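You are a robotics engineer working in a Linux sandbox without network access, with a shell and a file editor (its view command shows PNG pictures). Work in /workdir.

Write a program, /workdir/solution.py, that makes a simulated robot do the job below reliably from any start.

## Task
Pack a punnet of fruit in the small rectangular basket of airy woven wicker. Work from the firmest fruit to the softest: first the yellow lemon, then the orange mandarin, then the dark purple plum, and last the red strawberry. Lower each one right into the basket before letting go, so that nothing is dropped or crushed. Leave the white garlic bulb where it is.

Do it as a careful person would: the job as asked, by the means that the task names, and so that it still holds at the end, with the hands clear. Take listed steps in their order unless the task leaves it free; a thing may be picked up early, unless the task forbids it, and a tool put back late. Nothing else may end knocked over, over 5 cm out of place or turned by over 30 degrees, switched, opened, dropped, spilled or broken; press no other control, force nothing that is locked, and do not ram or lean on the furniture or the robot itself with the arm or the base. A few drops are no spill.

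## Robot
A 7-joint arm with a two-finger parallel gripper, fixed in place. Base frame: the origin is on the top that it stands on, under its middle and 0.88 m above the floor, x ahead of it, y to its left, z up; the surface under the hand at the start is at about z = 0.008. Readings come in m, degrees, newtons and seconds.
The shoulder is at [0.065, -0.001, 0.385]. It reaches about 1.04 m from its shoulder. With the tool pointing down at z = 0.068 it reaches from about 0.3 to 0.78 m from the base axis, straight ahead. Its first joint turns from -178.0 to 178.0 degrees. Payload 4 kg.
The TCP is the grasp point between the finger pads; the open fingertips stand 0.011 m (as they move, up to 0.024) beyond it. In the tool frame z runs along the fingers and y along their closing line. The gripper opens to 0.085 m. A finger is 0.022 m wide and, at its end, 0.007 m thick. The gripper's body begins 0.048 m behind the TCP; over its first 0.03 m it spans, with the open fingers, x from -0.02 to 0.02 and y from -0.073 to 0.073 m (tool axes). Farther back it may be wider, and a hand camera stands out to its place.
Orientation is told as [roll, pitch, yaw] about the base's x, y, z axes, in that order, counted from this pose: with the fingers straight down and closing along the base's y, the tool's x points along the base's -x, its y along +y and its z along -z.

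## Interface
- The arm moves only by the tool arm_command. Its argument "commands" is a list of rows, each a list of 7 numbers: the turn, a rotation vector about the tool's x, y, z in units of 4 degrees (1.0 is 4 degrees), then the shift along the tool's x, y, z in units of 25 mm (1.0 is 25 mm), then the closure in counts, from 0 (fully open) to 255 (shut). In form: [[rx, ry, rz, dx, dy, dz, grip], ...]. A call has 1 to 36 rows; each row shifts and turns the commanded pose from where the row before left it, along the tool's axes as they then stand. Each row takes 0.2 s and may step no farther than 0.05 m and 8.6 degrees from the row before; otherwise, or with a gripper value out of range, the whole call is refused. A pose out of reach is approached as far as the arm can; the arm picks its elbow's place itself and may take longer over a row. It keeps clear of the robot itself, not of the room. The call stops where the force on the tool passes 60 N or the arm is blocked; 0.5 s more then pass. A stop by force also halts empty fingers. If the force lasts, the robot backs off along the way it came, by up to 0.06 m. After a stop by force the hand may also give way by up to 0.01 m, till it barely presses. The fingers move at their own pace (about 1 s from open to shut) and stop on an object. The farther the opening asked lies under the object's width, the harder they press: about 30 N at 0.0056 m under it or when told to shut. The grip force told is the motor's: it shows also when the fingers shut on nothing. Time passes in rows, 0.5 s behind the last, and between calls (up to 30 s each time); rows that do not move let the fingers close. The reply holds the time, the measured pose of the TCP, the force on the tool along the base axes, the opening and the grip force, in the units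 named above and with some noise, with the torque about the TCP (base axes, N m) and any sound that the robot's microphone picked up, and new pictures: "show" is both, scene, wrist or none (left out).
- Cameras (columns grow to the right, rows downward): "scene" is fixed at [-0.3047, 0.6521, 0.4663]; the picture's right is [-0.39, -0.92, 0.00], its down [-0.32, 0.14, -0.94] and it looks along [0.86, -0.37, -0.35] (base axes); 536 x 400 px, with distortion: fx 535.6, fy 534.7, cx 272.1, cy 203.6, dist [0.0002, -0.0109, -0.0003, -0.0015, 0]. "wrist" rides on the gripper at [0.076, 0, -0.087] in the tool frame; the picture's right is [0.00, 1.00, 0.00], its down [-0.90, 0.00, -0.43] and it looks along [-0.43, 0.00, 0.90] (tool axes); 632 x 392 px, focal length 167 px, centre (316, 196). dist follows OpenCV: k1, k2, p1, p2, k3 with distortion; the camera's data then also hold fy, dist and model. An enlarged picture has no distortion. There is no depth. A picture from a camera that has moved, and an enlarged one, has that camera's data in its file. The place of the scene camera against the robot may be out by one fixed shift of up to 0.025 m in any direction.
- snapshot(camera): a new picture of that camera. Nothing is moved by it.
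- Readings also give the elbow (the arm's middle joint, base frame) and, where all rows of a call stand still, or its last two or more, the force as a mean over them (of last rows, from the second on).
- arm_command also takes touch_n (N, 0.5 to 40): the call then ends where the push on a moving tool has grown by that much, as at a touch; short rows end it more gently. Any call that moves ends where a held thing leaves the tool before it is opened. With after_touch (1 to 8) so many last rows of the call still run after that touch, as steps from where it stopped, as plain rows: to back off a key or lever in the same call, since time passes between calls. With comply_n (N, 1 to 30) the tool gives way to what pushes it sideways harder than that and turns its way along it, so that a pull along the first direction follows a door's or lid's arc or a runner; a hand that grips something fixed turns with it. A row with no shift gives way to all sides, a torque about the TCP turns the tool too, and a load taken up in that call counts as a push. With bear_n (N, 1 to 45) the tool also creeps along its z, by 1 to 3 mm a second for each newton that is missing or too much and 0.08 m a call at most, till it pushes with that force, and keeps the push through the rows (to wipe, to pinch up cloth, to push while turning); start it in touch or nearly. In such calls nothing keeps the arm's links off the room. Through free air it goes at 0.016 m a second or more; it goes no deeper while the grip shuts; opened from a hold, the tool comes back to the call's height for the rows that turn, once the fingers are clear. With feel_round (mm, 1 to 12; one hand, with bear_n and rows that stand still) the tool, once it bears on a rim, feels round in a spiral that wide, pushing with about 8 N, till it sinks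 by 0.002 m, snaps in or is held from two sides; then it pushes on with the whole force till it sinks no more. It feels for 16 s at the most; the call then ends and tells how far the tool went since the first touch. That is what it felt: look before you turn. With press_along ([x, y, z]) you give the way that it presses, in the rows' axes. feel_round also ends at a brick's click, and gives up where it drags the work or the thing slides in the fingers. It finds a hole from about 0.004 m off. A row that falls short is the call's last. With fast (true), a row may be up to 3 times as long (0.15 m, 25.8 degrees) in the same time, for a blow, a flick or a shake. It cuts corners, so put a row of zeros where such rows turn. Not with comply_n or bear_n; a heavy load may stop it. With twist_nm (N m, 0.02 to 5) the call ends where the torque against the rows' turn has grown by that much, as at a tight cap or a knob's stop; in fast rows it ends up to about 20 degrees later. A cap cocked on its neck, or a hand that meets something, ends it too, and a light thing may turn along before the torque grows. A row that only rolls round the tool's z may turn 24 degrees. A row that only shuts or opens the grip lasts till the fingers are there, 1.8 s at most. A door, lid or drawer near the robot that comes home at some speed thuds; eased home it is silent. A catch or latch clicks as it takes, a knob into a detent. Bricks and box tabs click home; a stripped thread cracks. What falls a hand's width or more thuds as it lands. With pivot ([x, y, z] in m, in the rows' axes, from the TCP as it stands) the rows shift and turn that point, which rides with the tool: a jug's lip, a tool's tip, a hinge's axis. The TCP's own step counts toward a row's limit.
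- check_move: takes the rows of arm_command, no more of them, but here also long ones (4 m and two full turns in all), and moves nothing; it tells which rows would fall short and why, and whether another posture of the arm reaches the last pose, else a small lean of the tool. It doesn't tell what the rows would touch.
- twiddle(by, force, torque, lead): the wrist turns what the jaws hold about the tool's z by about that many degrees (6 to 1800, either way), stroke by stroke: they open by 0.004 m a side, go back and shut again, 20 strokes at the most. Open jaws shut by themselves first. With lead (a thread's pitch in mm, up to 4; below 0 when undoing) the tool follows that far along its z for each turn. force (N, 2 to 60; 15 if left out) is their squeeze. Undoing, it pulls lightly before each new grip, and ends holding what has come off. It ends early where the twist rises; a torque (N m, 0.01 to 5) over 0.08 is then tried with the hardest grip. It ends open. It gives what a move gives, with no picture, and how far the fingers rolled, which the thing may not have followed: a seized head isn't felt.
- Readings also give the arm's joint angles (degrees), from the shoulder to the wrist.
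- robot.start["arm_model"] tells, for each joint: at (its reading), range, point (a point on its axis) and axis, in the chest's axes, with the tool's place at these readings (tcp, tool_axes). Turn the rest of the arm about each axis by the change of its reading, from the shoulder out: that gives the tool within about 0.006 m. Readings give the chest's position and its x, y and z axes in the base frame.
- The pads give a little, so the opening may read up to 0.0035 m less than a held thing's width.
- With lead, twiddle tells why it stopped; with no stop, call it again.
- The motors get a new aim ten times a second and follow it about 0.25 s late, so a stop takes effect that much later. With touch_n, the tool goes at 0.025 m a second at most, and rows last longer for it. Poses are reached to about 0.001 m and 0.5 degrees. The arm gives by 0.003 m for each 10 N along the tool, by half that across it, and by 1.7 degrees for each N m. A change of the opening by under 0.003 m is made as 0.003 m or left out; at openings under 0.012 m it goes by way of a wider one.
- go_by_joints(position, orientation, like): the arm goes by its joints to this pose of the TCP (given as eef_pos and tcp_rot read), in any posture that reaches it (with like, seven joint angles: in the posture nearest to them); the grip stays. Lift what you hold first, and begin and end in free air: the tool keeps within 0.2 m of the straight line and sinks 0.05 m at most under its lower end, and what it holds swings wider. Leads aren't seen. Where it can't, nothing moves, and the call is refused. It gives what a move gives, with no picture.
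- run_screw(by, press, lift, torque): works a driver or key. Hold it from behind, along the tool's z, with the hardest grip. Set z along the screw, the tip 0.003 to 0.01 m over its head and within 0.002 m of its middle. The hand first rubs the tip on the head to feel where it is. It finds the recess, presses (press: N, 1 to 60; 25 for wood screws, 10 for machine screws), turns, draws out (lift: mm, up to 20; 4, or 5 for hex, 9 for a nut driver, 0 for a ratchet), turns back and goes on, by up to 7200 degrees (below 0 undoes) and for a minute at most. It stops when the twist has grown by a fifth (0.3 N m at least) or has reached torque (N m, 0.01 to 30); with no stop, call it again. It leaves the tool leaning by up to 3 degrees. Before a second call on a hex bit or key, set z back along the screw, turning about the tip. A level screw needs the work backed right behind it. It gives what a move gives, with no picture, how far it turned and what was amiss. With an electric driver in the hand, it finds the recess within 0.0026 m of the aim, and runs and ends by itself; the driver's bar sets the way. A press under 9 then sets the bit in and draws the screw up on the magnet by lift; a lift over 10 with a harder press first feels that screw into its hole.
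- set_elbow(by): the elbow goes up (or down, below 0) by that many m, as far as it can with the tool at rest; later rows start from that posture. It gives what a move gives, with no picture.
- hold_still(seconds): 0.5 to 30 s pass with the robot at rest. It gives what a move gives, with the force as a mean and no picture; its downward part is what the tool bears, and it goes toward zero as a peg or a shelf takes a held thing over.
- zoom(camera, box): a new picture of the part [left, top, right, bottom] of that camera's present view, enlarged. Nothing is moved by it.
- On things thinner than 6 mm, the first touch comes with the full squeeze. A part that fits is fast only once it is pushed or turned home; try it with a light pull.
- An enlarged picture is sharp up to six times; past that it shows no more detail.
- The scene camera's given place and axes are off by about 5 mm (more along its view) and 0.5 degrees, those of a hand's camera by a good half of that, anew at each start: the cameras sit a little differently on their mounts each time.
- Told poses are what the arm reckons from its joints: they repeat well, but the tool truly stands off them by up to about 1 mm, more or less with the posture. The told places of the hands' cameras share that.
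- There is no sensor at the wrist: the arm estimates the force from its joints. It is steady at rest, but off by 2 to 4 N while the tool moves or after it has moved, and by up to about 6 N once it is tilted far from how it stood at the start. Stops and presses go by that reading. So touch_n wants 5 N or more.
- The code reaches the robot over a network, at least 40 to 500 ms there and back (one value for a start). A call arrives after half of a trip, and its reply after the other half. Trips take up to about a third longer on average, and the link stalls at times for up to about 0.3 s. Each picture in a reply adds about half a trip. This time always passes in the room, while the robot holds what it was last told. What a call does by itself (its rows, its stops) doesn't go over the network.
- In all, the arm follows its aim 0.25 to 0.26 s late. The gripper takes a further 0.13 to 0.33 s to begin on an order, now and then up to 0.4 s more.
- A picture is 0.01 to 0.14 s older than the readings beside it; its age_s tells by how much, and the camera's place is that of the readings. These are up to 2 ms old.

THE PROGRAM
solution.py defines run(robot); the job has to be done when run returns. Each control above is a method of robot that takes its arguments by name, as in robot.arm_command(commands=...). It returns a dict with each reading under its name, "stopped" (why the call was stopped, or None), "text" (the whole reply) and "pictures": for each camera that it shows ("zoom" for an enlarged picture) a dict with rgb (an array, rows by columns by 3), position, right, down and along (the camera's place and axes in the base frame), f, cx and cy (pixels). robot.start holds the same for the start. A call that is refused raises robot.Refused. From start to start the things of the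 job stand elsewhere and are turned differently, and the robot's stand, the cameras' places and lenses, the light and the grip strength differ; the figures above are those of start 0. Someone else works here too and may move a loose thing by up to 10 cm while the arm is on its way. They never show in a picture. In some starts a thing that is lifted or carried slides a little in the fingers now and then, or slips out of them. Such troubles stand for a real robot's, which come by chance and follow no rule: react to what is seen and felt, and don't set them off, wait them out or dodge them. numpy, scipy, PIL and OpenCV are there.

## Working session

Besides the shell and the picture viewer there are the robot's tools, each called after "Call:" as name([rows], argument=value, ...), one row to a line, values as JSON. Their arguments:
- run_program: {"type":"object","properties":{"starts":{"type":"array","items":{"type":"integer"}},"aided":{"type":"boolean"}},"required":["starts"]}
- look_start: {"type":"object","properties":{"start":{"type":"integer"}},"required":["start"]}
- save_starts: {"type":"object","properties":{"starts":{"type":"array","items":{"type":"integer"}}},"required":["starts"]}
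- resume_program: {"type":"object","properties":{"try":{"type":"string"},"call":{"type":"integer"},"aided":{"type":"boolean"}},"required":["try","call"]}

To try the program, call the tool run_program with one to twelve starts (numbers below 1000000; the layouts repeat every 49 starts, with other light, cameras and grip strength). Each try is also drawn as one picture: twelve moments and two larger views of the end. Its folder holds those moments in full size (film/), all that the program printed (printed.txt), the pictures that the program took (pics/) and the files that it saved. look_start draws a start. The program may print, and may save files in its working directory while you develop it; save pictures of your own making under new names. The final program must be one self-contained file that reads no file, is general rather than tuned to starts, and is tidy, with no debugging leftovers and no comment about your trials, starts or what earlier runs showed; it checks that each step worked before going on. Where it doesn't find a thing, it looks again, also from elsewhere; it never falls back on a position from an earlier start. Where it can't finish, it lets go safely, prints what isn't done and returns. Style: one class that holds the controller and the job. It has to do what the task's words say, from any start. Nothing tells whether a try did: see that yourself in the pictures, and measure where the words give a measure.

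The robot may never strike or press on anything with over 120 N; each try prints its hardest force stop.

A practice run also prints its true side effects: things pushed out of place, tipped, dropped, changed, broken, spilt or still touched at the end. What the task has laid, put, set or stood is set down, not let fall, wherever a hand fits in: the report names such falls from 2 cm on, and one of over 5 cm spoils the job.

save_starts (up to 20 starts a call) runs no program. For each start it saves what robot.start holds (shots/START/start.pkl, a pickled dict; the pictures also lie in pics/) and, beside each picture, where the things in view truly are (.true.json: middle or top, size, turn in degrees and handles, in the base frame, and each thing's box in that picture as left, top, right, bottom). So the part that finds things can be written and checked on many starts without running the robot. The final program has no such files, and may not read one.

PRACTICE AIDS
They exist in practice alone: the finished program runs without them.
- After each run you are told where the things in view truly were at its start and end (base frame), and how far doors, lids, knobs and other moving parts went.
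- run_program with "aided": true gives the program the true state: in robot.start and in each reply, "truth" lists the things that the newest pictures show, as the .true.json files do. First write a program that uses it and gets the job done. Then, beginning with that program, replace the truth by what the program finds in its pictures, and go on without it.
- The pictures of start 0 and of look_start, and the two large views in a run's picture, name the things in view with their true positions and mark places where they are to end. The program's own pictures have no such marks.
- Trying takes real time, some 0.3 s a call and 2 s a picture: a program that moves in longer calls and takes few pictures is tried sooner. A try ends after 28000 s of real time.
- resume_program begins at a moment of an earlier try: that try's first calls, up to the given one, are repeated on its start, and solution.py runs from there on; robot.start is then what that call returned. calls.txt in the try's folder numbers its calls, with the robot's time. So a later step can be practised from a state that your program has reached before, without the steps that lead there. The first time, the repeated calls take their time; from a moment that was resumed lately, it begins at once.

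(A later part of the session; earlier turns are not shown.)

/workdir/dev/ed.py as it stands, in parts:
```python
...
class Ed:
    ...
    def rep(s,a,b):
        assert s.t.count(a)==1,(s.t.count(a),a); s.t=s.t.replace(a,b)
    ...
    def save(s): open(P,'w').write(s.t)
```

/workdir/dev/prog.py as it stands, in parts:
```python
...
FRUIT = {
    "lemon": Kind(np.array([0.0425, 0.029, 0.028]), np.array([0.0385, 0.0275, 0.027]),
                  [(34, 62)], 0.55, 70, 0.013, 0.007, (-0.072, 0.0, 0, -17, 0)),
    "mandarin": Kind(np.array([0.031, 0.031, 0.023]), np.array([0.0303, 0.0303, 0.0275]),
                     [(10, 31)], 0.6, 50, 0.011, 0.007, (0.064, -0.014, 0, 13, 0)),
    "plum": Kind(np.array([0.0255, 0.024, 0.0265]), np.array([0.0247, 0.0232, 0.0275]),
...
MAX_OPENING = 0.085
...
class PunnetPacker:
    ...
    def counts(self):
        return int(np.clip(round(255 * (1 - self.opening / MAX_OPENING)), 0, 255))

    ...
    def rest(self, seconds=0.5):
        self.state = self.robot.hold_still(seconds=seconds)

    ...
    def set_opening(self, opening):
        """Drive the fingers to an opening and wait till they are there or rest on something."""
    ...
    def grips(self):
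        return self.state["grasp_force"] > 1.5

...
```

```bash
cd /workdir; sed -n 880,1130p dev/prog.py
```

```text
        lines = np.arange(len(points))
        weights = np.clip(edges[lines, peaks] / 2.0, 0, 1) * clear * (peaks % 40 > 0)
        return np.column_stack([np.tile(view.origin, (len(lines), 1)),
                                self.unit(points[lines, peaks] - view.origin), weights])

    def fit_fruit(self, view, name, guess, doubt, earlier=()):
        """The fruit's place and turn from its outlines, given a guess and its doubt by axis."""
        def body_at(change):
            return Body(guess.centre + change[:3], self.spin(change[3]) @ guess.axes)

        def errors(change, lines):
            misses = self.miss(name, body_at(change), lines[:, :3], lines[:, 3:6]) / 0.001
            soft = misses / (1 + misses ** 2) ** 0.25
            return np.r_[0.5 * lines[:, 6] * soft, change[:3] / doubt, 0.1 * change[3]]

        change = np.zeros(4)
        for reach in (0.008, 0.005, 0.003):
            outline = self.trace_fruit(view, name, body_at(change), reach)
            change = least_squares(errors, change, x_scale=[0.001, 0.001, 0.001, 0.2],
                                   args=(np.vstack([outline, *earlier]),), max_nfev=20).x
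        misses = self.miss(name, body_at(change), outline[:, :3], outline[:, 3:6])
        return body_at(change), outline, np.mean(outline[:, 6] / (1 + (misses / 0.002) ** 4))

    def find_fruit(self, view, name, middle, half, level, edged=0.45):
        """The fruit at that level in an area, if that share of its outline shows; else None."""
        centre, colour = self.spot_fruit(view, name, middle, half, level)
        if colour < 0.2:
            return None
        fits = [self.fit_fruit(view, name, Body(centre, self.spin(heading)), RESTING)
                for heading in np.radians([0, 60, 120])]
        body, _, sharpness = max(fits, key=lambda fit: fit[2])
        return body if sharpness > edged and colour * sharpness > 0.22 else None

    def notice_fruit(self, view, names, middle, half, level, edged=0.45):
        """Update those of these fruits that show in an area, and tell which ones do."""
        view, seen = view._replace(covered=view.covered.copy()), []
        for name in names:
            body = self.find_fruit(view, name, middle, half, level, edged)
            if body is not None:
                self.fruit[name] = body
                self.cover(view, self.skin(name, body))
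                seen.append(name)
        return seen

    def look_at_fruit(self, name, outlines):
        """Measure a fruit anew, adding to its outlines; returns how far it has moved."""
        old, reach = self.fruit[name], FRUIT[name].radii[0] + 0.02
        level = old.centre[2] - FRUIT[name].radii[2]
        view = self.photograph(old.centre + self.corners(reach))
        body = self.find_fruit(view, name, old.centre, reach, level)
        if body is None:
            del self.fruit[name]
            raise RuntimeError(f"the {name} is not where it was")
        moved = np.linalg.norm(body.centre - old.centre)
        if moved > 0.005:
            outlines.clear()
        fitted, outline, _ = self.fit_fruit(view, name, body, [0.02, 0.02, 0.01], outlines)
        if not outlines or abs(fitted.centre[2] - body.centre[2]) < 0.0055:
            fitted, outline, _ = self.fit_fruit(view, name, body, RESTING, outlines)
        self.fruit[name] = fitted
        outlines.append(outline)
        return moved

    def measured_width(self, name, outline):
        """A fruit's width between the pads, from its outline as seen from here."""
        kind, centre = FRUIT[name], self.fruit[name].centre
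        sharp = outline[:, 6] >= min(0.5, np.quantile(outline[:, 6], 0.7))
        starts, rays = np.hsplit(outline[sharp, :6], 2)
        edge = starts + rays * np.sum((centre - starts) * rays, 1, keepdims=True)
        across = np.sort(edge @ self.axes(self.pose)[:, 1])
        width = across[-2] - across[1] + 2 * (kind.radii[1] - kind.outline[1])
        return np.clip(width, 2 * kind.radii[1], 2 * kind.radii.max())

    def see_hold(self):
        """Where the held fruit shows, in the tool frame; None if it doesn't."""
        guess = self.held_body()
        view = self.photograph(guess.centre + self.corners(FRUIT[self.held].radii[0] + 0.012))
        body, _, sharpness = self.fit_fruit(view, self.held, guess, [0.005] * 3)
        return (body.centre - self.pose[:3]) @ self.axes(self.pose) if sharpness > 0.3 else None

    def track_slide(self):
        """Allow for the fruit having slid in the fingers; returns by how much it has."""
        shown = self.see_hold()
        if shown is None:
            return 0.0
        slide = (shown - self.shown_in_hand) * [1, 0, 1]
        sight = self.unit(shown - self.tool_view.origin)  # depth along it is only half as sure
        if np.linalg.norm(slide - 0.5 * (slide @ sight) * sight) < 0.0028:
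            return 0.0
        self.in_hand = Body(self.in_hand.centre + slide, self.in_hand.axes)
        self.shown_in_hand = shown
        return np.linalg.norm(slide)

    # ------------------------------------------------------------------ finding the basket

    def weave_score(self, flat, step):
        """How much of a basket round each point is mottled as wicker is; lines don't count."""
        (xx, xy), (_, yy) = map(np.gradient, np.gradient(self.blur(flat, 0.003 / step)))
        lesser = np.abs(np.abs(xx + yy) - np.hypot(xx - yy, 2 * xy)) / 2 * (0.003 / step) ** 2
        mottle = np.nan_to_num(np.tanh(lesser / 0.025), nan=0.3).astype(np.float32)
        return cv2.blur(mottle, tuple(int(half / step) * 2 + 1 for half in BASKET_HALF[::-1]))

    def rim_score(self, flat, step):
        """How well a rim round each point follows long edges with a plain band outside them."""
        strengths = []
        for axis, turn in ((0, 1), (1, -1)):
            slope = np.gradient(flat, axis=axis)
            run, side = (int(half / step) * 2 + 1
                         for half in (0.015, BASKET_HALF[1 - axis] - BASKET_CORNER))
            edge = np.tanh(np.abs(cv2.blur(np.nan_to_num(slope), (run, 1)[::turn])) / (200 * step))
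            edge, unseen = (cv2.blur(self.blur(part, 0.001 / step), (side, 1)[::turn])
                            for part in (edge, np.isnan(slope).astype(np.float32)))
            rim, beyond = (round((BASKET_HALF[axis] + out) / step) for out in (-0.003, 0.004))
            strengths += [np.roll(edge + 0.2 * unseen, way * rim, axis)
                          - 0.3 * np.roll(edge, way * beyond, axis) for way in (-1, 1)]
        return np.mean(np.sqrt(np.maximum(strengths, 0.02)), axis=0) ** 2

    def match_basket(self, view, judge, guess, half, turn, step):
        """The basket within half of the guess's place and turn of its heading that scores best."""
        pixel = (view.origin[2] - BASKET_RIM) / view.focal
        light = np.log(self.blur(view.rgb.mean(2), max(0.5 * step / pixel, 0.6)) + 12)
        light = self.uncovered(view, light)
        found = []
        for heading in guess[2] + np.linspace(-turn, turn, int(turn / step / 25) * 2 + 3):
            reach = np.abs(self.spin(heading)[:2, :2]).T @ (np.ones(2) * half) + BASKET_HALF + 0.01
            grid = self.level_grid(guess, reach, step, BASKET_RIM - 0.001, heading)
            score = judge(self.sample(light, self.project(view, grid)), step)
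            score[np.any(np.abs(grid[..., :2] - guess[:2]) > half, axis=-1)] = 0
            best = np.unravel_index(np.argmax(score), score.shape)
            found.append((score[best], *grid[best][:2], heading))
        score, *basket = max(found)
        return np.array(basket), score

    def find_basket(self, view, guess, half, turn):
        """The basket in a picture, first by its weave and then by its rim, and the two scores."""
        basket, woven = self.match_basket(view, self.weave_score, guess, half, turn, 0.003)
        basket, _ = self.match_basket(view, self.rim_score, basket, 0.05, 0.35, 0.001)
        basket, score = self.match_basket(view, self.rim_score, basket, 0.002, 0.02, 0.0005)
        return basket, woven, score

    def sight_basket(self):
        """A picture of the basket, and its place: the old one unless another fits better."""
        box = self.corners([*(BASKET_HALF + 0.03), BASKET_RIM / 2]) + UP * BASKET_RIM / 2
        view = self.without_load(self.photograph(self.from_basket_frame(box)))
        near, near_score = self.match_basket(view, self.rim_score, self.basket, 0.003, 0.02, 0.0005)
        far, _, far_score = self.find_basket(view, self.basket, 0.11, 0.6)
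        agreed = np.linalg.norm(far[:2] - near[:2]) < 0.004
        if max(near_score, far_score) < (0.24 if agreed else 0.34):
            return view, None
        return view, far if far_score > 1.15 * near_score else near

    def set_basket(self, basket):
        """Note the basket's place; what is packed in it goes along."""
        if self.basket is None:
            along, across = self.spin(basket[2]).T[:2]
            self.slot_signs = (1 if along[0] < along[1] / 2 else -1, 1 if across[0] > 0 else -1)
        else:
            basket[2] -= np.pi * np.round((basket[2] - self.basket[2]) / np.pi)
            turn = self.spin(basket[2] - self.basket[2])
            for name in self.packed:
                body = self.fruit[name]
                centre = turn @ (body.centre - [*self.basket[:2], 0.0]) + [*basket[:2], 0.0]
                self.fruit[name] = Body(centre, turn @ body.axes)
        self.basket = basket

    def rim_corners(self, inset=0.0):
        return self.from_basket_frame(self.corners([*(BASKET_HALF - inset), 0.0]) + UP * BASKET_RIM)

    def notice_contents(self, view, names):
        """Update those of these fruits that show in the basket, and tell which ones do."""
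        mouth = view._replace(covered=np.zeros_like(view.covered))
        self.cover(mouth, self.rim_corners(0.007))
        view = view._replace(covered=view.covered | (1 - mouth.covered))
        return self.notice_fruit(view, names, self.basket, BASKET_HALF[0], BASKET_WALL)

    # ------------------------------------------------------------------ surveying the counter

    def notice_vessels(self, view):
        """Find the mug and the glass by their dark rims, and the mug's handle by its red."""
        self.cover(view, self.rim_corners())
        light = self.uncovered(view, np.log(view.rgb.mean(2) + 12))
        redness = self.uncovered(view, np.log((view.rgb[..., 0] + 12) / (view.rgb[..., 1] + 12)))
        found = {}
        for name, (radius, top) in VESSELS.items():
            grid = self.level_grid(COUNTER, COUNTER_HALF - radius, 0.001, top)
            pixels = self.project(view, grid)
            flat = self.sample(light, pixels)
            flat = np.nan_to_num(flat, nan=np.nanmedian(flat))
            line = np.tanh(cv2.morphologyEx(flat, cv2.MORPH_BLACKHAT, np.ones((9, 9))) / 0.5)
            ring = np.abs(np.hypot(*np.mgrid[-50:51, -50:51]) - 1000 * radius + 1.5) < 1.5
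            score = cv2.filter2D(line, -1, ring.astype(np.float32) / ring.sum())
            for post in found.values():
                apart = np.linalg.norm(grid[..., :2] - post.centre, axis=-1)
                score[apart < post.radius + radius] = 0
            if score.max() < 0.37:
                continue
            centre = grid[np.unravel_index(np.argmax(score), score.shape)][:2]
            found[name] = Post(centre, radius + 0.003, top + 0.002)
            offsets = grid[..., :2] - centre
            beside = np.abs(np.linalg.norm(offsets, axis=-1) - radius - 0.018) < 0.012
            handle = beside & (self.sample(redness, pixels) > 0.4)
            if name == "mug" and handle.sum() > 30:
                way = self.unit(np.median(offsets[handle], axis=0))
                found["handle"] = Post(centre + (radius + 0.018) * way, 0.019, top)
        self.posts.update(found)

    def cover_obstacles(self, view):
        """Mark the parts of a picture that the basket and the things to be left alone cover."""
        self.cover(view, self.rim_corners())
        ring = self.spin(np.arange(12) * np.pi / 6)[..., 0]
        for post in self.posts.values():
            self.cover(view, np.vstack([post.radius * ring + [*post.centre, level]
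                                        for level in (BOARD_Z, post.top)]))

    def notice_garlic(self, view):
        """Find the garlic: a pale disc that is pinker and brighter than the counter round it."""
        self.cover_obstacles(view)
        light, (red, green, _) = np.log(view.rgb.mean(2) + 12), cv2.split(np.log(view.rgb + 12))
        pale = (np.ptp(np.log(view.rgb + 12), axis=2) < 0.4) & (light > np.median(light) - 0.5)
        tint = self.uncovered(view, np.where(pale, red - green + 0.2 * light, np.nan))
        grid = self.level_grid(COUNTER, COUNTER_HALF, GARLIC_RADIUS / 12, GARLIC_RADIUS)
        flat = self.sample(tint, self.project(view, grid))
        distance = np.hypot(*np.mgrid[-20:21, -20:21]) / 12
        disc, disc_seen = self.zone_mean(flat, distance < 0.9, 0.1)
        ring, ring_seen = self.zone_mean(flat, np.abs(distance - 1.35) < 0.25, 0.1)
        score = (disc - ring) * (disc_seen > 0.9) * (ring_seen > 0.6)
        if score.max() > 0.1:
            centre = grid[np.unravel_index(np.argmax(score), score.shape)][:2]
            self.posts["garlic"] = Post(centre, GARLIC_RADIUS + 0.002, 2.2 * GARLIC_RADIUS)

    def notice_loose(self, view, middle, half, but=()):
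        """Update the fruits that show on the counter within an area, and tell which ones do."""
        self.cover_obstacles(view)
        names = [name for name in FRUIT if name not in (*self.packed, self.held, *but)]
        return self.notice_fruit(view, names, middle, half, BOARD_Z, edged=0.63)

    def survey(self, wanted):
        """Look over the counter from place after place, till the basket and these fruits show."""
        missing = {"basket", *wanted}
        margin = np.array([0.0, 0.08])
        counter = self.corners([*(COUNTER_HALF + margin), 0.0]) + [*(COUNTER - margin), 0.03]
        for shift in SURVEY_SHIFTS:
            self.travel(SURVEY + [*shift, 0.0, 0.0, 0.0])
            view = self.without_load(self.photograph(counter))
            basket, woven, rim = self.find_basket(view, np.r_[COUNTER, 0], COUNTER_HALF, np.pi / 2)
            if "basket" in missing and woven > 0.41 and rim > 0.18:
                self.set_basket(basket)
                missing.remove("basket")
            if self.basket is None:
                continue
            unheld = [name for name in FRUIT if name != self.held]
```

```bash
cd /workdir; sed -n 1130,1389p dev/prog.py
```

```text
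            unheld = [name for name in FRUIT if name != self.held]
            inside = self.notice_contents(view, unheld) if self.taken_from is not None else []
            if not any(shift):
                self.notice_vessels(view)
                self.notice_garlic(view)
            missing -= {*inside, *self.notice_loose(view, COUNTER, COUNTER_HALF, inside)}
            if not missing:
                break
        return missing

    # ------------------------------------------------------------------ the job

    def prepare(self):
        """Take the working posture, calibrate the camera and measure the kitchen with it."""
        self.find_kitchen()
        self.leave_corner()
        self.find_kitchen()
        self.take_posture()
        self.set_opening(MAX_OPENING)
        for shift in SURVEY_SHIFTS:
            self.arrive(self.raised(SURVEY + [*shift, 0.0, 0.0, 0.0], 0.24))
            if self.calibrate():
                break
        self.refine_kitchen()

    def roll_clear(self, name):
        """Roll a hemmed-in fruit towards free space, under the shut fingertips."""
        body = self.fruit.pop(name)
        headings = np.arange(16) * np.pi / 8
        ways = self.spin(headings)[..., 0]
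        ends = (body.centre + 0.025 * ways)[:, None]
        spaces = [self.basket_clearance(ends, self.inside_basket(body.centre)),
                  self.room_clearance(ends), self.fruit_clearance(ends, name)]
        best = np.argmax(np.min(spaces, axis=0))
        height = self.half_height(name, body.axes) + self.tip_reach(0.0) - 0.006
        on_top = body.centre - 0.25 * FRUIT[name].radii[1] * ways[best] + height * UP
        poses = np.array([[*on_top, 0.0, 0.0, headings[best] + turn] for turn in (0.0, np.pi)])
        hand = self.placed_points(poses, self.hand_points(0.0))
        room = self.room_clearance(hand) - self.strain(poses)
        if room.max() > 0.005:
            pose = poses[np.argmax(room)]
            self.set_opening(0.003)
            self.travel(self.raised(pose, self.travel_height()))
            self.feel_down(pose, 0.003)
            self.follow(self.way_to(self.pose + [*0.04 * ways[best], 0.0, 0.0, 0.0], 0.004))

    def hover(self, name, pitch):
        """Go over a fruit, with the fingers set for it; returns the pose to take it from."""
        grasp, clear, opening = self.plan_grasp(name, pitch)
        if clear < -0.006:
            self.roll_clear(name)
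            raise RuntimeError(f"the {name} lay hemmed in")
        self.opening = min(opening, MAX_OPENING)
        self.travel(self.raised(grasp, self.hover_height(name)))
        return grasp

    def aim(self, name, outlines):
        """Find a fruit from over it, following it if it was moved; returns the grasp's pose."""
        # The plum stands on its end and would roll away if it were set down tilted.
        pitch = self.release_pitch(name) if name == "plum" else 0.0
        grasp = self.hover(name, pitch)
        expected = self.fruit[name].centre
        if self.inside_basket(expected):
            return grasp
        self.notice_loose(self.photograph(), expected, 0.13)
        if np.linalg.norm(self.fruit[name].centre - expected) > 0.02:
            grasp = self.hover(name, pitch)
        for _ in range(3):
            self.look_at_fruit(name, outlines)
            before, grasp = grasp, self.hover(name, pitch)
            if abs(self.wrap(grasp[5] - before[5])) < 0.3:
                break
        return grasp

    def reach_round(self, name, grasp, outlines):
        """Bring the fingers down round a fruit, looking anew unless the basket hides it."""
        kind = FRUIT[name]
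        for back in (kind.radii[2] + kind.depth + 0.012, 0.0, 0.0, 0.0):
            if back:
                self.arrive(self.backed(grasp, back))
            elif not self.feel_down(grasp, 0.005):
                raise RuntimeError(f"the fingers met something beside the {name}")
            centre = self.fruit[name].centre
            if not self.inside_basket(centre) and self.look_at_fruit(name, outlines) > 0.008:
                raise RuntimeError(f"the {name} has moved")
            grasp = grasp + np.r_[self.fruit[name].centre - centre, 0.0, 0.0, 0.0]
            if not back and np.linalg.norm(self.off_by(grasp)[:3]) < 0.0025:
                return

    def close_on(self, name, outlines):
        """Grip the fruit between the fingers gently, and note how it sits there."""
        body, axes = self.fruit[name], self.axes(self.pose)
        width = self.width_along(name, body, axes[:, 1])
        if not self.squeeze(name, self.measured_width(name, outlines[-1]) if outlines else width):
            self.set_opening(self.opening + 0.018)
            raise RuntimeError(f"the fingers closed beside the {name}")
        del self.fruit[name]
        self.held, self.taken_from = name, self.pose
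        self.in_hand = Body((body.centre - self.pose[:3]) @ axes * [1, 0, 1], axes.T @ body.axes)
        shown = None if self.inside_basket(body.centre) else self.see_hold()
        self.shown_in_hand = self.in_hand.centre if shown is None else shown

    def pick(self, name):
        """Take a fruit and lift it; a way of taking it that fails is avoided next time."""
        outlines = []
        try:
            self.reach_round(name, self.aim(name, outlines), outlines)
            self.close_on(name, outlines)
        except RuntimeError:
            self.failed_grasps.append(self.pose)
            raise
        self.failed_grasps, self.retakes = [], 0
        self.withdraw(0.015)

    def view_basket(self, names, turn=np.pi / 2):
        """Go over the basket, following it if it was moved; tells which fruits lie in it."""
        for _ in range(5):
            self.keep_elbow_out()
            self.travel(self.plan_basket_view(turn))
            view, basket = self.sight_basket()
            if basket is None:
                self.survey([])
                continue
            moved = np.linalg.norm(basket[:2] - self.basket[:2])
            self.set_basket(basket)
            if moved < 0.008:
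                return self.notice_contents(view, names)
        raise RuntimeError("the basket was not found at rest")

    def shows_in_basket(self, name):
        """Look into the basket for a fruit, across it and then along it."""
        return any(name in self.view_basket(self.packed + [name], turn) for turn in (np.pi / 2, 0))

    def hover_over_slot(self):
        """Take the held fruit over its place in the basket; returns the pose that sets it down."""
        width = self.state["grip_width"]
        release, _ = self.plan_release(self.held, self.in_hand, width, self.pose[5])
        self.arrive(self.raised(release, self.travel_height()))
        return release

    def place(self):
        """Lower the held fruit onto the basket's floor and let go."""
        name = self.held
        self.view_basket(self.packed)
        self.track_slide()
        release = self.hover_over_slot()
        _, basket = self.sight_basket()
        if basket is None or np.linalg.norm(basket[:2] - self.basket[:2]) > 0.005:
            raise RuntimeError("the basket has moved")
        if self.track_slide():
            release = self.hover_over_slot()

        if self.feel_down(self.backed(release, 0.012), 0.005):
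            self.feel_down(self.backed(self.pose, -self.gap_below()), 0.002)
        if self.gap_below() > (0.015 if self.blocked_descents < 2 else 0.04):
            self.blocked_descents += 1
            raise RuntimeError(f"the {name} met something on its way down")
        self.let_go()

    def held_body(self):
        axes = self.axes(self.pose)
        return Body(self.pose[:3] + axes @ self.in_hand.centre, axes @ self.in_hand.axes)

    def gap_below(self, ground=BASKET_WALL):
        """How far the hand can go along the fingers till the fruit or a fingertip is down."""
        body = self.held_body()
        tips = self.placed_points(self.pose[None], self.hand_points(self.opening))[0, :, 2].min()
        lowest = min(body.centre[2] - self.half_height(self.held, body.axes), tips - 0.001)
        return (lowest - ground) / -self.axes(self.pose)[2, 2]

    def let_go(self):
        self.fruit[self.held] = self.held_body()
        self.fallen.discard(self.held)
        opening, self.held = self.state["grip_width"] + RELEASE_GAP, None
        self.set_opening(opening)
        if self.state["grasp_force"] > 1.0:
            self.set_opening(opening + 0.004)
        self.follow(self.way_to(self.backed(self.pose, 0.03), 0.008))
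        self.withdraw()

    def withdraw(self, step=0.02):
        """Draw the hand back along the fingers till it is above everything."""
        if self.pose[2] < self.travel_height() - 0.003:
            self.glide(self.way_to(self.raised(self.pose, self.travel_height()), step))

    def put_back(self):
        """Set the held fruit down where it was taken from."""
        self.travel(self.raised(self.taken_from, self.travel_height()))
        self.feel_down(self.backed(self.pose, -self.gap_below(BOARD_Z)), 0.004)
        self.let_go()

    def locate(self, name):
        """Find a fruit that has got away: from where the hand is, or else from high up."""
        view = self.photograph()
        inside = self.notice_contents(view, self.packed + [name])
        if name not in inside + self.notice_loose(view, self.pose, 0.2, inside):
            self.survey([name])
        if name not in self.fruit or self.inside_basket(self.fruit[name].centre):
            self.shows_in_basket(name)
        if name not in self.fruit:
            raise LookupError(f"the {name} is nowhere to be seen")

    def pack(self, name):
        """Get one fruit into the basket, starting afresh after each setback."""
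        self.failed_grasps, self.blocked_descents, self.retakes, self.bumps = [], 0, 0, 0
        for _ in range(12):
            if self.bumps > 2:
                break
            try:
                self.withdraw()
                if not self.held:
                    if name not in self.fruit:
                        self.locate(name)
                    # One that fell into the basket is taken up again and set down properly.
                    if self.retakes > 0 or not self.inside_basket(self.fruit[name].centre):
                        self.retakes -= 1
                        self.pick(name)
                if self.held:
                    self.place()
                if not self.shows_in_basket(name) and name in self.survey([name]):
                    print(f"{name}: it was last seen in the basket, but is hidden now")
                if self.inside_basket(self.fruit[name].centre):
                    self.packed.append(name)
                    return
            except (RuntimeError, self.robot.Refused) as setback:
                print(f"{name}: {setback}")
        raise RuntimeError(f"the {name} could not be packed")

    def stand_clear(self):
        self.withdraw()
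        if self.held:
            self.put_back()
        if self.basket is not None:
            self.travel(np.r_[SURVEY[:2], 0.2, 0.0, 0.0, self.pose[5]])

    def run(self):
        troubles = (RuntimeError, LookupError, self.robot.Refused)
        try:
            self.prepare()
            if "basket" in self.survey(FRUIT):
                raise LookupError("the basket is nowhere to be seen")
            for name in FRUIT:
                self.pack(name)
        except troubles as trouble:
            print(f"Stopped: {trouble}")
        try:
            self.stand_clear()
        except troubles as trouble:
            print(f"The hand is not clear: {trouble}")
        for name in FRUIT:
            if name not in self.packed:
                print(f"Not done: the {name} is not packed.")
            elif name in self.fallen:
                print(f"Not done: the {name} fell into the basket and could not be set down anew.")
        if len(self.packed) == len(FRUIT) and not self.fallen:
            print("All four fruits were set down in the basket.")


def run(robot):
    PunnetPacker(robot).run()
```

```bash
cd /workdir; cat dev/z12.py; cat dev/probe.py; cat dev/build.py; cat dev/sq3.sh; ls; ls runs 2>/dev/null | tail -30
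```

```text
from off import *
import json,re,os
Y={}
for d in glob.glob('/workdir/shots/*'):
    for f in glob.glob(d+'/**/*.true.json',recursive=True):
        j=json.load(open(f)); j=j if isinstance(j,list) else next(v for v in j.values() if isinstance(v,list))
        for t in j:
            if t.get('name') in ('strawberry','plum'): Y[int(d.split('/')[-1])%49,t['name']]=t['yaw']
Y.update({(33,'strawberry'):-122,(34,'strawberry'):23,(35,'strawberry'):-105,(28,'strawberry'):-173,(33,'plum'):64,(34,'plum'):-53,(35,'plum'):-147,(28,'plum'):-77})
import sys
name=sys.argv[1]; a,b=2000*M.FRUIT[name].radii[:2]; R=[]
for f in sorted(glob.glob('/workdir/runs/0[2-4]*/trace.txt')):
    n=int(f.split('start')[1].split('/')[0]); T=open(f).read().split('\n')
    if (n%49,name) not in Y or 'not where it was' in open(f.replace('trace','printed')).read() or 'has moved' in open(f.replace('trace','printed')).read(): continue
    for i,l in enumerate(T):
        if '## squeeze '+name in l:
            k=next(x for x in T[i::-1] if ' arm_ (1,' in x); c=float(re.search(r'\(1, ([\d.]+)\)',k)[1]); yaw_=float(re.findall(r'\[([^\]]*)\]',k)[1].split(',')[2])
            sk=np.radians(yaw_+90-Y[n%49,name]); w=np.hypot(a*np.cos(sk),b*np.sin(sk)); m,r,F=map(float,l.split()[3:6])
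            R.append([int(f.split('/')[3][:3]),n,w,m,85*(1-c/255),1000*r,F]); break
R=np.array(R); w,m,ask,r,F=R[:,2:].T
print(len(R),'true-width bins: n | measured-true mean sd min max | under min | compress max | gap min mean | F min')
for lo,hi in zip(np.linspace(b,a,5)[:-1],np.linspace(b,a,5)[1:]):
    s=(w>=lo-.01)&(w<=hi+.01); e=(m-w)[s]
    if s.any(): print(f'{lo:.1f}-{hi:.1f}',s.sum(),np.array([e.mean(),e.std(),e.min(),e.max()]),np.array([(w-ask)[s].min(),(w-ask)[s].max()]),round((w-r)[s].max(),1),np.array([(r-ask)[s].min(),(r-ask)[s].mean()]),F[s].min())
u=w-ask; print('under bins: n | compress mean max | dent max | gap min mean')
for lo in np.arange(3.5,10,0.5):
    s=(u>=lo)&(u<lo+.5)
    if s.any(): print(lo,s.sum(),np.array([(w-r)[s].mean(),(w-r)[s].max(),(w-r-.12*F)[s].max(),(r-ask)[s].min(),(r-ask)[s].mean()]))
print(R[np.argsort(r-ask)[:8]])
import pickle as _pk
class _Probe(PunnetPacker):
    """Development only: logs pictures and compares estimates with the truth when it is given."""
    truth = {}
    def view_of(self, picture):
        import sys
        if hasattr(self, "tool_view"):
            self.truth = {t["name"]: t for t in self.robot.last.get("truth", [])}
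            p = dict(picture); p["png"] = cv2.imencode(".png", p.pop("rgb"))[1]
            with open("log.pkl", "ab") as f:
                _pk.dump(dict(tag=sys._getframe(2).f_code.co_name, pic=p, truth=list(self.truth.values()), pose=self.pose, held=self.held, in_hand=self.in_hand and tuple(self.in_hand), opening=self.opening,
                              kitchen=tuple(self.kitchen), mount=self.mount_error.copy(), basket=self.basket, fruit={k: tuple(v) for k, v in self.fruit.items()}, packed=list(self.packed),
                              state={k: v for k, v in self.state.items() if k not in ("pictures", "text", "truth")}), f)
        return super().view_of(picture)
    def note(self, *a):
        with open("trace.txt", "a") as f: print("   ##", *a, file=f)
    def err(self, name, centre):
        t = self.truth.get(name)
        return None if t is None else ((centre - self.from_base(t["centre"])[:len(centre)]) * 1000).round(1).tolist()
    def match_kitchen(self, *a):
        r = super().match_kitchen(*a); self.score = r[0][0]; return r
    def correct_kitchen(self, *a):
        super().correct_kitchen(*a); o, R = self.kitchen; h = np.arctan2(R[1, 0], R[0, 0]); T = self.spin(np.round(h / (np.pi / 4)) * np.pi / 4)
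        self.note("kitchen", round(self.score, 2), round(np.degrees(h), 2), (1000 * o[:2]).round(1), [(1000 * ((o + R @ p) @ T - p))[:2].round(1).tolist() for p in ([0.724, 0.1, 0], [0.724, 0.6, 0])])
    def calibrate(self):
        r = super().calibrate(); self.note("cal", r, (self.mount_error * 1000).round(1)); return r
    def survey(self, wanted):
        r = super().survey(wanted); self.note("survey", r, self.basket, self.posts, {n: self.err(n, b.centre) for n, b in self.fruit.items()}); return r
    def look_at_fruit(self, name, outlines):
        r = super().look_at_fruit(name, outlines); b = self.fruit[name]; t = self.truth.get(name)
        self.note("look", name, round(1000 * r, 1), self.err(name, b.centre), t and round((np.degrees(np.arctan2(b.axes[1, 0], b.axes[0, 0])) - t["yaw"] + 90) % 180 - 90)); return r
    def squeeze(self, name, width):
        r = super().squeeze(name, width); self.note("squeeze", name, round(1000 * width, 1), self.state["grip_width"], self.state["grasp_force"]); return r
    def track_slide(self):
        r = super().track_slide(); self.note("hold", self.held, round(1000 * r, 1), self.err(self.held, self.held_body().centre), self.state["grasp_force"])
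        if r: print("slid", self.held, round(1000 * r, 1), self.err(self.held, self.held_body().centre))
        return r
    def view_basket(self, names, *a):
        r = super().view_basket(names, *a); self.note("basket", self.err("condiment basket", self.basket[:2]), {n: self.err(n, self.fruit[n].centre) if n in r else "UNSEEN" for n in names})
        if len(r) < len(names): print("unseen", set(names) - set(r), self.held)
        return r
    def plan_release(self, name, in_hand, *a):
        r = super().plan_release(name, in_hand, *a); self.note("room", name, round(1000 * r[1], 1), "tilt", round(np.degrees(np.arccos(min(1, (self.axes(r[0]) @ in_hand.axes)[2, 2])))))
        if r[1] < 0.002: print("tight", name, round(1000 * r[1], 1))
        return r

class _Traced:
    def __init__(self, robot):
        self._robot, self.start, self.Refused, self._n = robot, robot.start, robot.Refused, 0
    def __getattr__(self, name):
        def call(**o):
            self._n += 1
            s = self.last = getattr(self._robot, name)(**o)
            rows = o.get("commands")
            arg = {k: v for k, v in o.items() if k != "commands"}
            with open("trace.txt", "a") as f:
                if "eef_pos" in s:
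                    extra = [l for l in s["text"].split("\n") if not l.startswith(("time", "eef", "tcp", "force", "wrist_t", "grip_w", "grasp_f", "joint", "elbow", "chest"))]
                    print(self._n, s["time"], name[:4], (len(rows), rows[-1][6]) if rows else "", arg, s["eef_pos"], s["tcp_rot"], "j7", s["joint angles"][6], "F", s["force"], "w", s["grip_width"], s["grasp_force"], extra, file=f)
                else:
                    print(self._n, name, arg, file=f)
            return s
        return call

def run(robot):
    _Probe(_Traced(robot)).run()
import sys
s=open('/workdir/dev/prog.py').read()
for extra in sys.argv[1:]: s+='\n\n'+open(extra).read()
open('/workdir/solution.py','w').write(s)
cat > /workdir/solution.py <<EOT
def run(robot):
    turn, pre, ask = $1, $2, $3
    c = lambda mm: round(255 * (1 - mm / 85))
    if pre:
        robot.arm_command(commands=[[0, 0, 0, 0, 0, 0, c(52)]]); robot.hold_still(seconds=0.5)
        robot.arm_command(commands=[[0, 0, 0, 0, 0, 0, c(pre)]]); robot.hold_still(seconds=0.5)
    if turn:
        robot.arm_command(commands=[[0, 0, -turn / 40, 0, 0, 0, c(pre)]] * 10)
    a = robot.arm_command(commands=[[0, 0, 0, 0, 0, 0, c(ask)]])
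    b = robot.hold_still(seconds=1.0)
    print("yaw", b["tcp_rot"][2], "pre", pre, "asked", ask, [(s["grip_width"], s["grasp_force"]) for s in (a, b)])
EOT
dev
pics
runs
shots
solution.py
start0
046_start43
046_start44
046_start45
046_start46
046_start47
046_start48
047_start131
047_start140
047_start146
047_start180
047_start195
047_start91
047_start94
047_start97
048_start195
049_start195
050_start195
051_start195
052_start195
053_start195
054_start195
055_start195
056_start195
057_start195
058_start195
059_start195
060_start195
061_start195
062_start195
063_start195
```

```bash
cd /workdir/dev; python3 z12.py strawberry; python3 z12.py plum; cd ../runs; for d in 04[89]_start195 05*_start195 06*_start195; do echo -n "$d: "; cat $d/printed.txt | head -3 | tr '\n' ' '; echo; done; ls 047_start195 063_start195
```

```text
73 true-width bins: n | measured-true mean sd min max | under min | compress max | gap min mean | F min
26.0-26.8 29 [ 0.2  0.3 -0.5  0.9] [4.4 5.8] 2.5 [2.9 3.8] 5.0
26.8-27.5 5 [ 0.   0.5 -0.6  0.8] [4.5 5.8] 2.7 [2.8 3.2] 6.2
27.5-28.2 9 [-0.2  0.3 -0.6  0.5] [4.8 5.9] 2.4 [3.5 3.8] 8.8
28.2-29.0 30 [-0.4  0.4 -0.8  0.6] [4.8 6.2] 3.3 [2.3 3.5] 5.5
under bins: n | compress mean max | dent max | gap min mean
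4.0 3 [1.2 1.2 0.6 3.2 3.2]
4.5 9 [1.3 2.  1.2 2.7 3.4]
5.0 27 [1.6 2.8 1.9 2.3 3.6]
5.5 30 [2.1 3.3 2.1 2.7 3.7]
6.0 4 [2.4 2.4 1.5 3.7 3.7]
[[  24.    63.    28.8   29.    23.7   26.     7.3]
 [  37.    26.    29.    28.3   23.    25.7    9.4]
 [  26.  8001.    28.7   28.9   23.7   26.4    5.5]
 [  45.   126.    28.4   29.    23.7   26.4    6.9]
 [  27.   151.    26.8   26.6   21.3   24.1    9.7]
 [  45.   112.    28.8   29.    23.7   26.5    6.2]
 [  39.     5.    26.1   26.1   20.7   23.6   10.1]
 [  45.    82.    26.    26.    20.7   23.6   12.3]]
74 true-width bins: n | measured-true mean sd min max | under min | compress max | gap min mean | F min
48.0-48.8 62 [-0.2  0.2 -0.8  0.3] [7.1 8.2] 6.5 [1.7 3.4] 5.1
48.8-49.5 10 [-0.8  0.2 -1.  -0.5] [7.8 8.7] 5.4 [2.6 3.1] 7.6
49.5-50.2 2 [-0.7  0.1 -0.8 -0.6] [8.2 8.2] 5.4 [2.8 2.9] 9.4
50.2-51.0 2 [-0.6  0.3 -1.  -0.3] [7.7 8.5] 4.9 [3.6 3.7] 12.6
under bins: n | compress mean max | dent max | gap min mean
7.0 7 [4.6 5.  4.  2.2 2.8]
7.5 48 [4.2 5.4 4.2 2.5 3.5]
8.0 18 [5.2 6.5 5.8 1.7 3. ]
8.5 1 [4.9 4.9 3.8 3.8 3.8]
[[ 39.    5.   48.5  48.   40.3  42.    5.8]
 [ 27.  149.   48.1  48.4  41.   43.2   7.9]
 [ 27.  151.   48.   48.   40.3  42.8  11.8]
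 [ 25.  103.   48.2  48.2  40.7  43.2   8.7]
 [ 26.   68.   49.3  48.8  41.3  43.9  10.2]
 [ 45.  105.   48.5  48.   40.3  42.9   9.1]
 [ 24.   59.   48.4  48.2  40.7  43.3   7.6]
 [ 30.  153.   48.6  48.8  41.3  44.    6.6]]
048_start195: 201.4 [0.3868, 0.6524, 0.0371] [-0.5, -3.0, 69.9] w 0.0231 gf 29.7 [-0.3, -1.0, 1.3] None 202.7 w 0.0237 gf 0.0 [-0.2, -0.7, 0.6] 
049_start195: 223.5 [0.3843, 0.6565, 0.0326] [-3.1, -0.5, 140.1] w 0.0255 gf 7.8 [-0.7, -0.6, 4.0] None 224.8 w 0.0255 gf 7.9 [-0.6, -0.6, 4.1] 
050_start195: start w 0.0416 asked 23.0 0.0265 10.2 | 0.0265 10.5 asked 22.3 0.0255 11.9 | 0.0255 12.4 
051_start195: asked 21.0 [(0.0237, 8.9), (0.0237, 9.4), (0.0237, 9.1)] 
052_start195: asked 19.7 [(0.0229, 14.2), (0.0229, 14.7), (0.0229, 14.4)] 
053_start195: asked 18.3 [(0.0216, 13.4), (0.0216, 13.8), (0.0216, 14.3)] 
054_start195: asked 23.0 [(0.0265, 10.6), (0.0265, 10.7), (0.0265, 10.8)] 
055_start195: asked 22.3 [(0.0247, 8.2), (0.0247, 8.7), (0.0247, 8.3)] 
056_start195: asked 21.7 [(0.0244, 9.1), (0.0244, 9.6), (0.0244, 9.2)] 
057_start195: asked 22.7 29.6>24.7/7 30.7>23.9/5 31.2>22.9/0 31.7>22.9/0 31.7>22.9/0 29.6>22.9/0 29.6>22.9/0 31.7>22.9/0 29.6>22.9/0 30.7>22.9/0 30.7>22.9/0 31.7>22.9/0 
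058_start195: asked 22.7 39.5>25.2/11 40.0>25.5/9 40.3>25.2/10 41.1>25.5/9 42.4>25.2/10 40.0>25.5/9 39.3>25.5/8 42.4>25.5/8 42.4>25.2/10 43.2>25.2/8 43.2>25.2/9 43.9>25.2/9 
059_start195: yaw 50.8 pre 40 asked 19.33 [(0.0224, 11.8), (0.0224, 11.6)] 
060_start195: yaw 50.8 pre 41 asked 21.0 [(0.0237, 8.3), (0.0237, 8.1)] 
061_start195: yaw 97.9 pre 43 asked 22.33 [(0.0247, 6.2), (0.0244, 9.2)] 
062_start195: yaw 69.9 pre 44 asked 23.67 [(0.0255, 12.7), (0.026, 7.6)] 
063_start195: yaw 69.9 pre 0 asked 23.33 [(0.0239, 27.2), (0.0237, 0.0)] 
047_start195:
calls.txt
film
film.png
pics
printed.txt
solution.py

063_start195:
calls.txt
film
film.png
pics
printed.txt
solution.py
```

```bash
cd /workdir; cat dev/ed.py; md5sum dev/prog.py; python3 - <<'EOF'
import sys; sys.path.insert(0,'dev')
from ed import Ed
e=Ed()
e.rep("0.5, 10, 0.009, 0.0053,","0.5, 10, 0.009, 0.006,")
e.rep("""        width = across[-2] - across[1] + 2 * (kind.radii[1] - kind.outline[1])
        return np.clip(width, 2 * kind.radii[1], 2 * kind.radii.max())
""","""        stretch = np.ptp(kind.radii[:2]) / max(np.ptp(kind.outline[:2]), 1e-6)
        radius = kind.radii[1] + stretch * ((across[-2] - across[1]) / 2 - kind.outline[1])
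        return 2 * np.clip(radius, kind.radii[1], kind.radii.max())
""")
e.rep("""        self.fallen = set()
""","""        self.fallen = set()
        self.dented = set()
""")
e.rep('''        """Drive the fingers to an opening and wait till they are there or rest on something."""
        self.opening = float(np.clip(opening, 0.0, MAX_OPENING))
        self.state = self.robot.arm_command(commands=[[0, 0, 0, 0, 0, 0, self.counts()]])
        for _ in range(4):
            width = self.state["grip_width"]
            if abs(width - self.opening) < 0.001 and self.state["grasp_force"] < 1.0:
                return
            self.rest()
            if abs(self.state["grip_width"] - width) < 0.0003:
                return
''','''        """Drive the fingers to an opening till they rest; returns the most force that they met."""
        self.opening = float(np.clip(opening, 0.0, MAX_OPENING))
        self.state = self.robot.arm_command(commands=[[0, 0, 0, 0, 0, 0, self.counts()]])
        forces = [self.state["grasp_force"]]
        for _ in range(4):
            width = self.state["grip_width"]
            if abs(width - self.opening) < 0.001 and forces[-1] < 1.0:
                break
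            self.rest()
            forces.append(self.state["grasp_force"])
            if abs(self.state["grip_width"] - width) < 0.0003:
                break
        return max(forces)
''')
e.rep("""        self.set_opening(width - FRUIT[name].under)
        self.rest()
        return self.grips()
""","""        hardest = self.set_opening(width - FRUIT[name].under)
        self.rest()
        if hardest > 20.0 and not self.grips():
            self.dented.add(name)
        return self.grips()
""")
e.rep("""        if len(self.packed) == len(FRUIT) and not self.fallen:
""","""            if name in self.dented:
                print(f"Not done: the {name} gave way in the jaws and may be crushed.")
        if len(self.packed) == len(FRUIT) and not self.fallen and not self.dented:
""")
e.save()
EOF
diff dev/prog_v11.py dev/prog.py; awk 'length>100' dev/prog.py; python3 dev/build.py dev/probe.py; python3 -c "import solution"
```

```text
P='/workdir/dev/prog.py'
class Ed:
    def __init__(s): s.t=open(P).read()
    def rep(s,a,b):
        assert s.t.count(a)==1,(s.t.count(a),a); s.t=s.t.replace(a,b)
    def between(s,a,b,new):
        assert s.t.count(a)==1,a
        i=s.t.index(a); j=s.t.index(b,i+1); s.t=s.t[:i]+new+s.t[j:]
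    def save(s): open(P,'w').write(s.t)
4f791bb47b1c4d9e7ec39e1707661f05  dev/prog.py
36c36
<                        [(-8, 11), (60, 140)], 0.5, 10, 0.009, 0.0053, (-0.006, -0.025, 0, 0, 0)),
---
>                        [(-8, 11), (60, 140)], 0.5, 10, 0.009, 0.006, (-0.006, -0.025, 0, 0, 0)),
109a110
>         self.dented = set()
390c391
<         """Drive the fingers to an opening and wait till they are there or rest on something."""
---
>         """Drive the fingers to an opening till they rest; returns the most force that they met."""
392a394
>         forces = [self.state["grasp_force"]]
395,396c397,398
<             if abs(width - self.opening) < 0.001 and self.state["grasp_force"] < 1.0:
<                 return
---
>             if abs(width - self.opening) < 0.001 and forces[-1] < 1.0:
>                 break
397a400
>             forces.append(self.state["grasp_force"])
399c402,403
<                 return
---
>                 break
>         return max(forces)
406c410
<         self.set_opening(width - FRUIT[name].under)
---
>         hardest = self.set_opening(width - FRUIT[name].under)
407a412,413
>         if hardest > 20.0 and not self.grips():
>             self.dented.add(name)
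950,951c956,958
<         width = across[-2] - across[1] + 2 * (kind.radii[1] - kind.outline[1])
<         return np.clip(width, 2 * kind.radii[1], 2 * kind.radii.max())
---
>         stretch = np.ptp(kind.radii[:2]) / max(np.ptp(kind.outline[:2]), 1e-6)
>         radius = kind.radii[1] + stretch * ((across[-2] - across[1]) / 2 - kind.outline[1])
>         return 2 * np.clip(radius, kind.radii[1], kind.radii.max())
1384c1391,1393
<         if len(self.packed) == len(FRUIT) and not self.fallen:
---
>             if name in self.dented:
>                 print(f"Not done: the {name} gave way in the jaws and may be crushed.")
>         if len(self.packed) == len(FRUIT) and not self.fallen and not self.dented:
```

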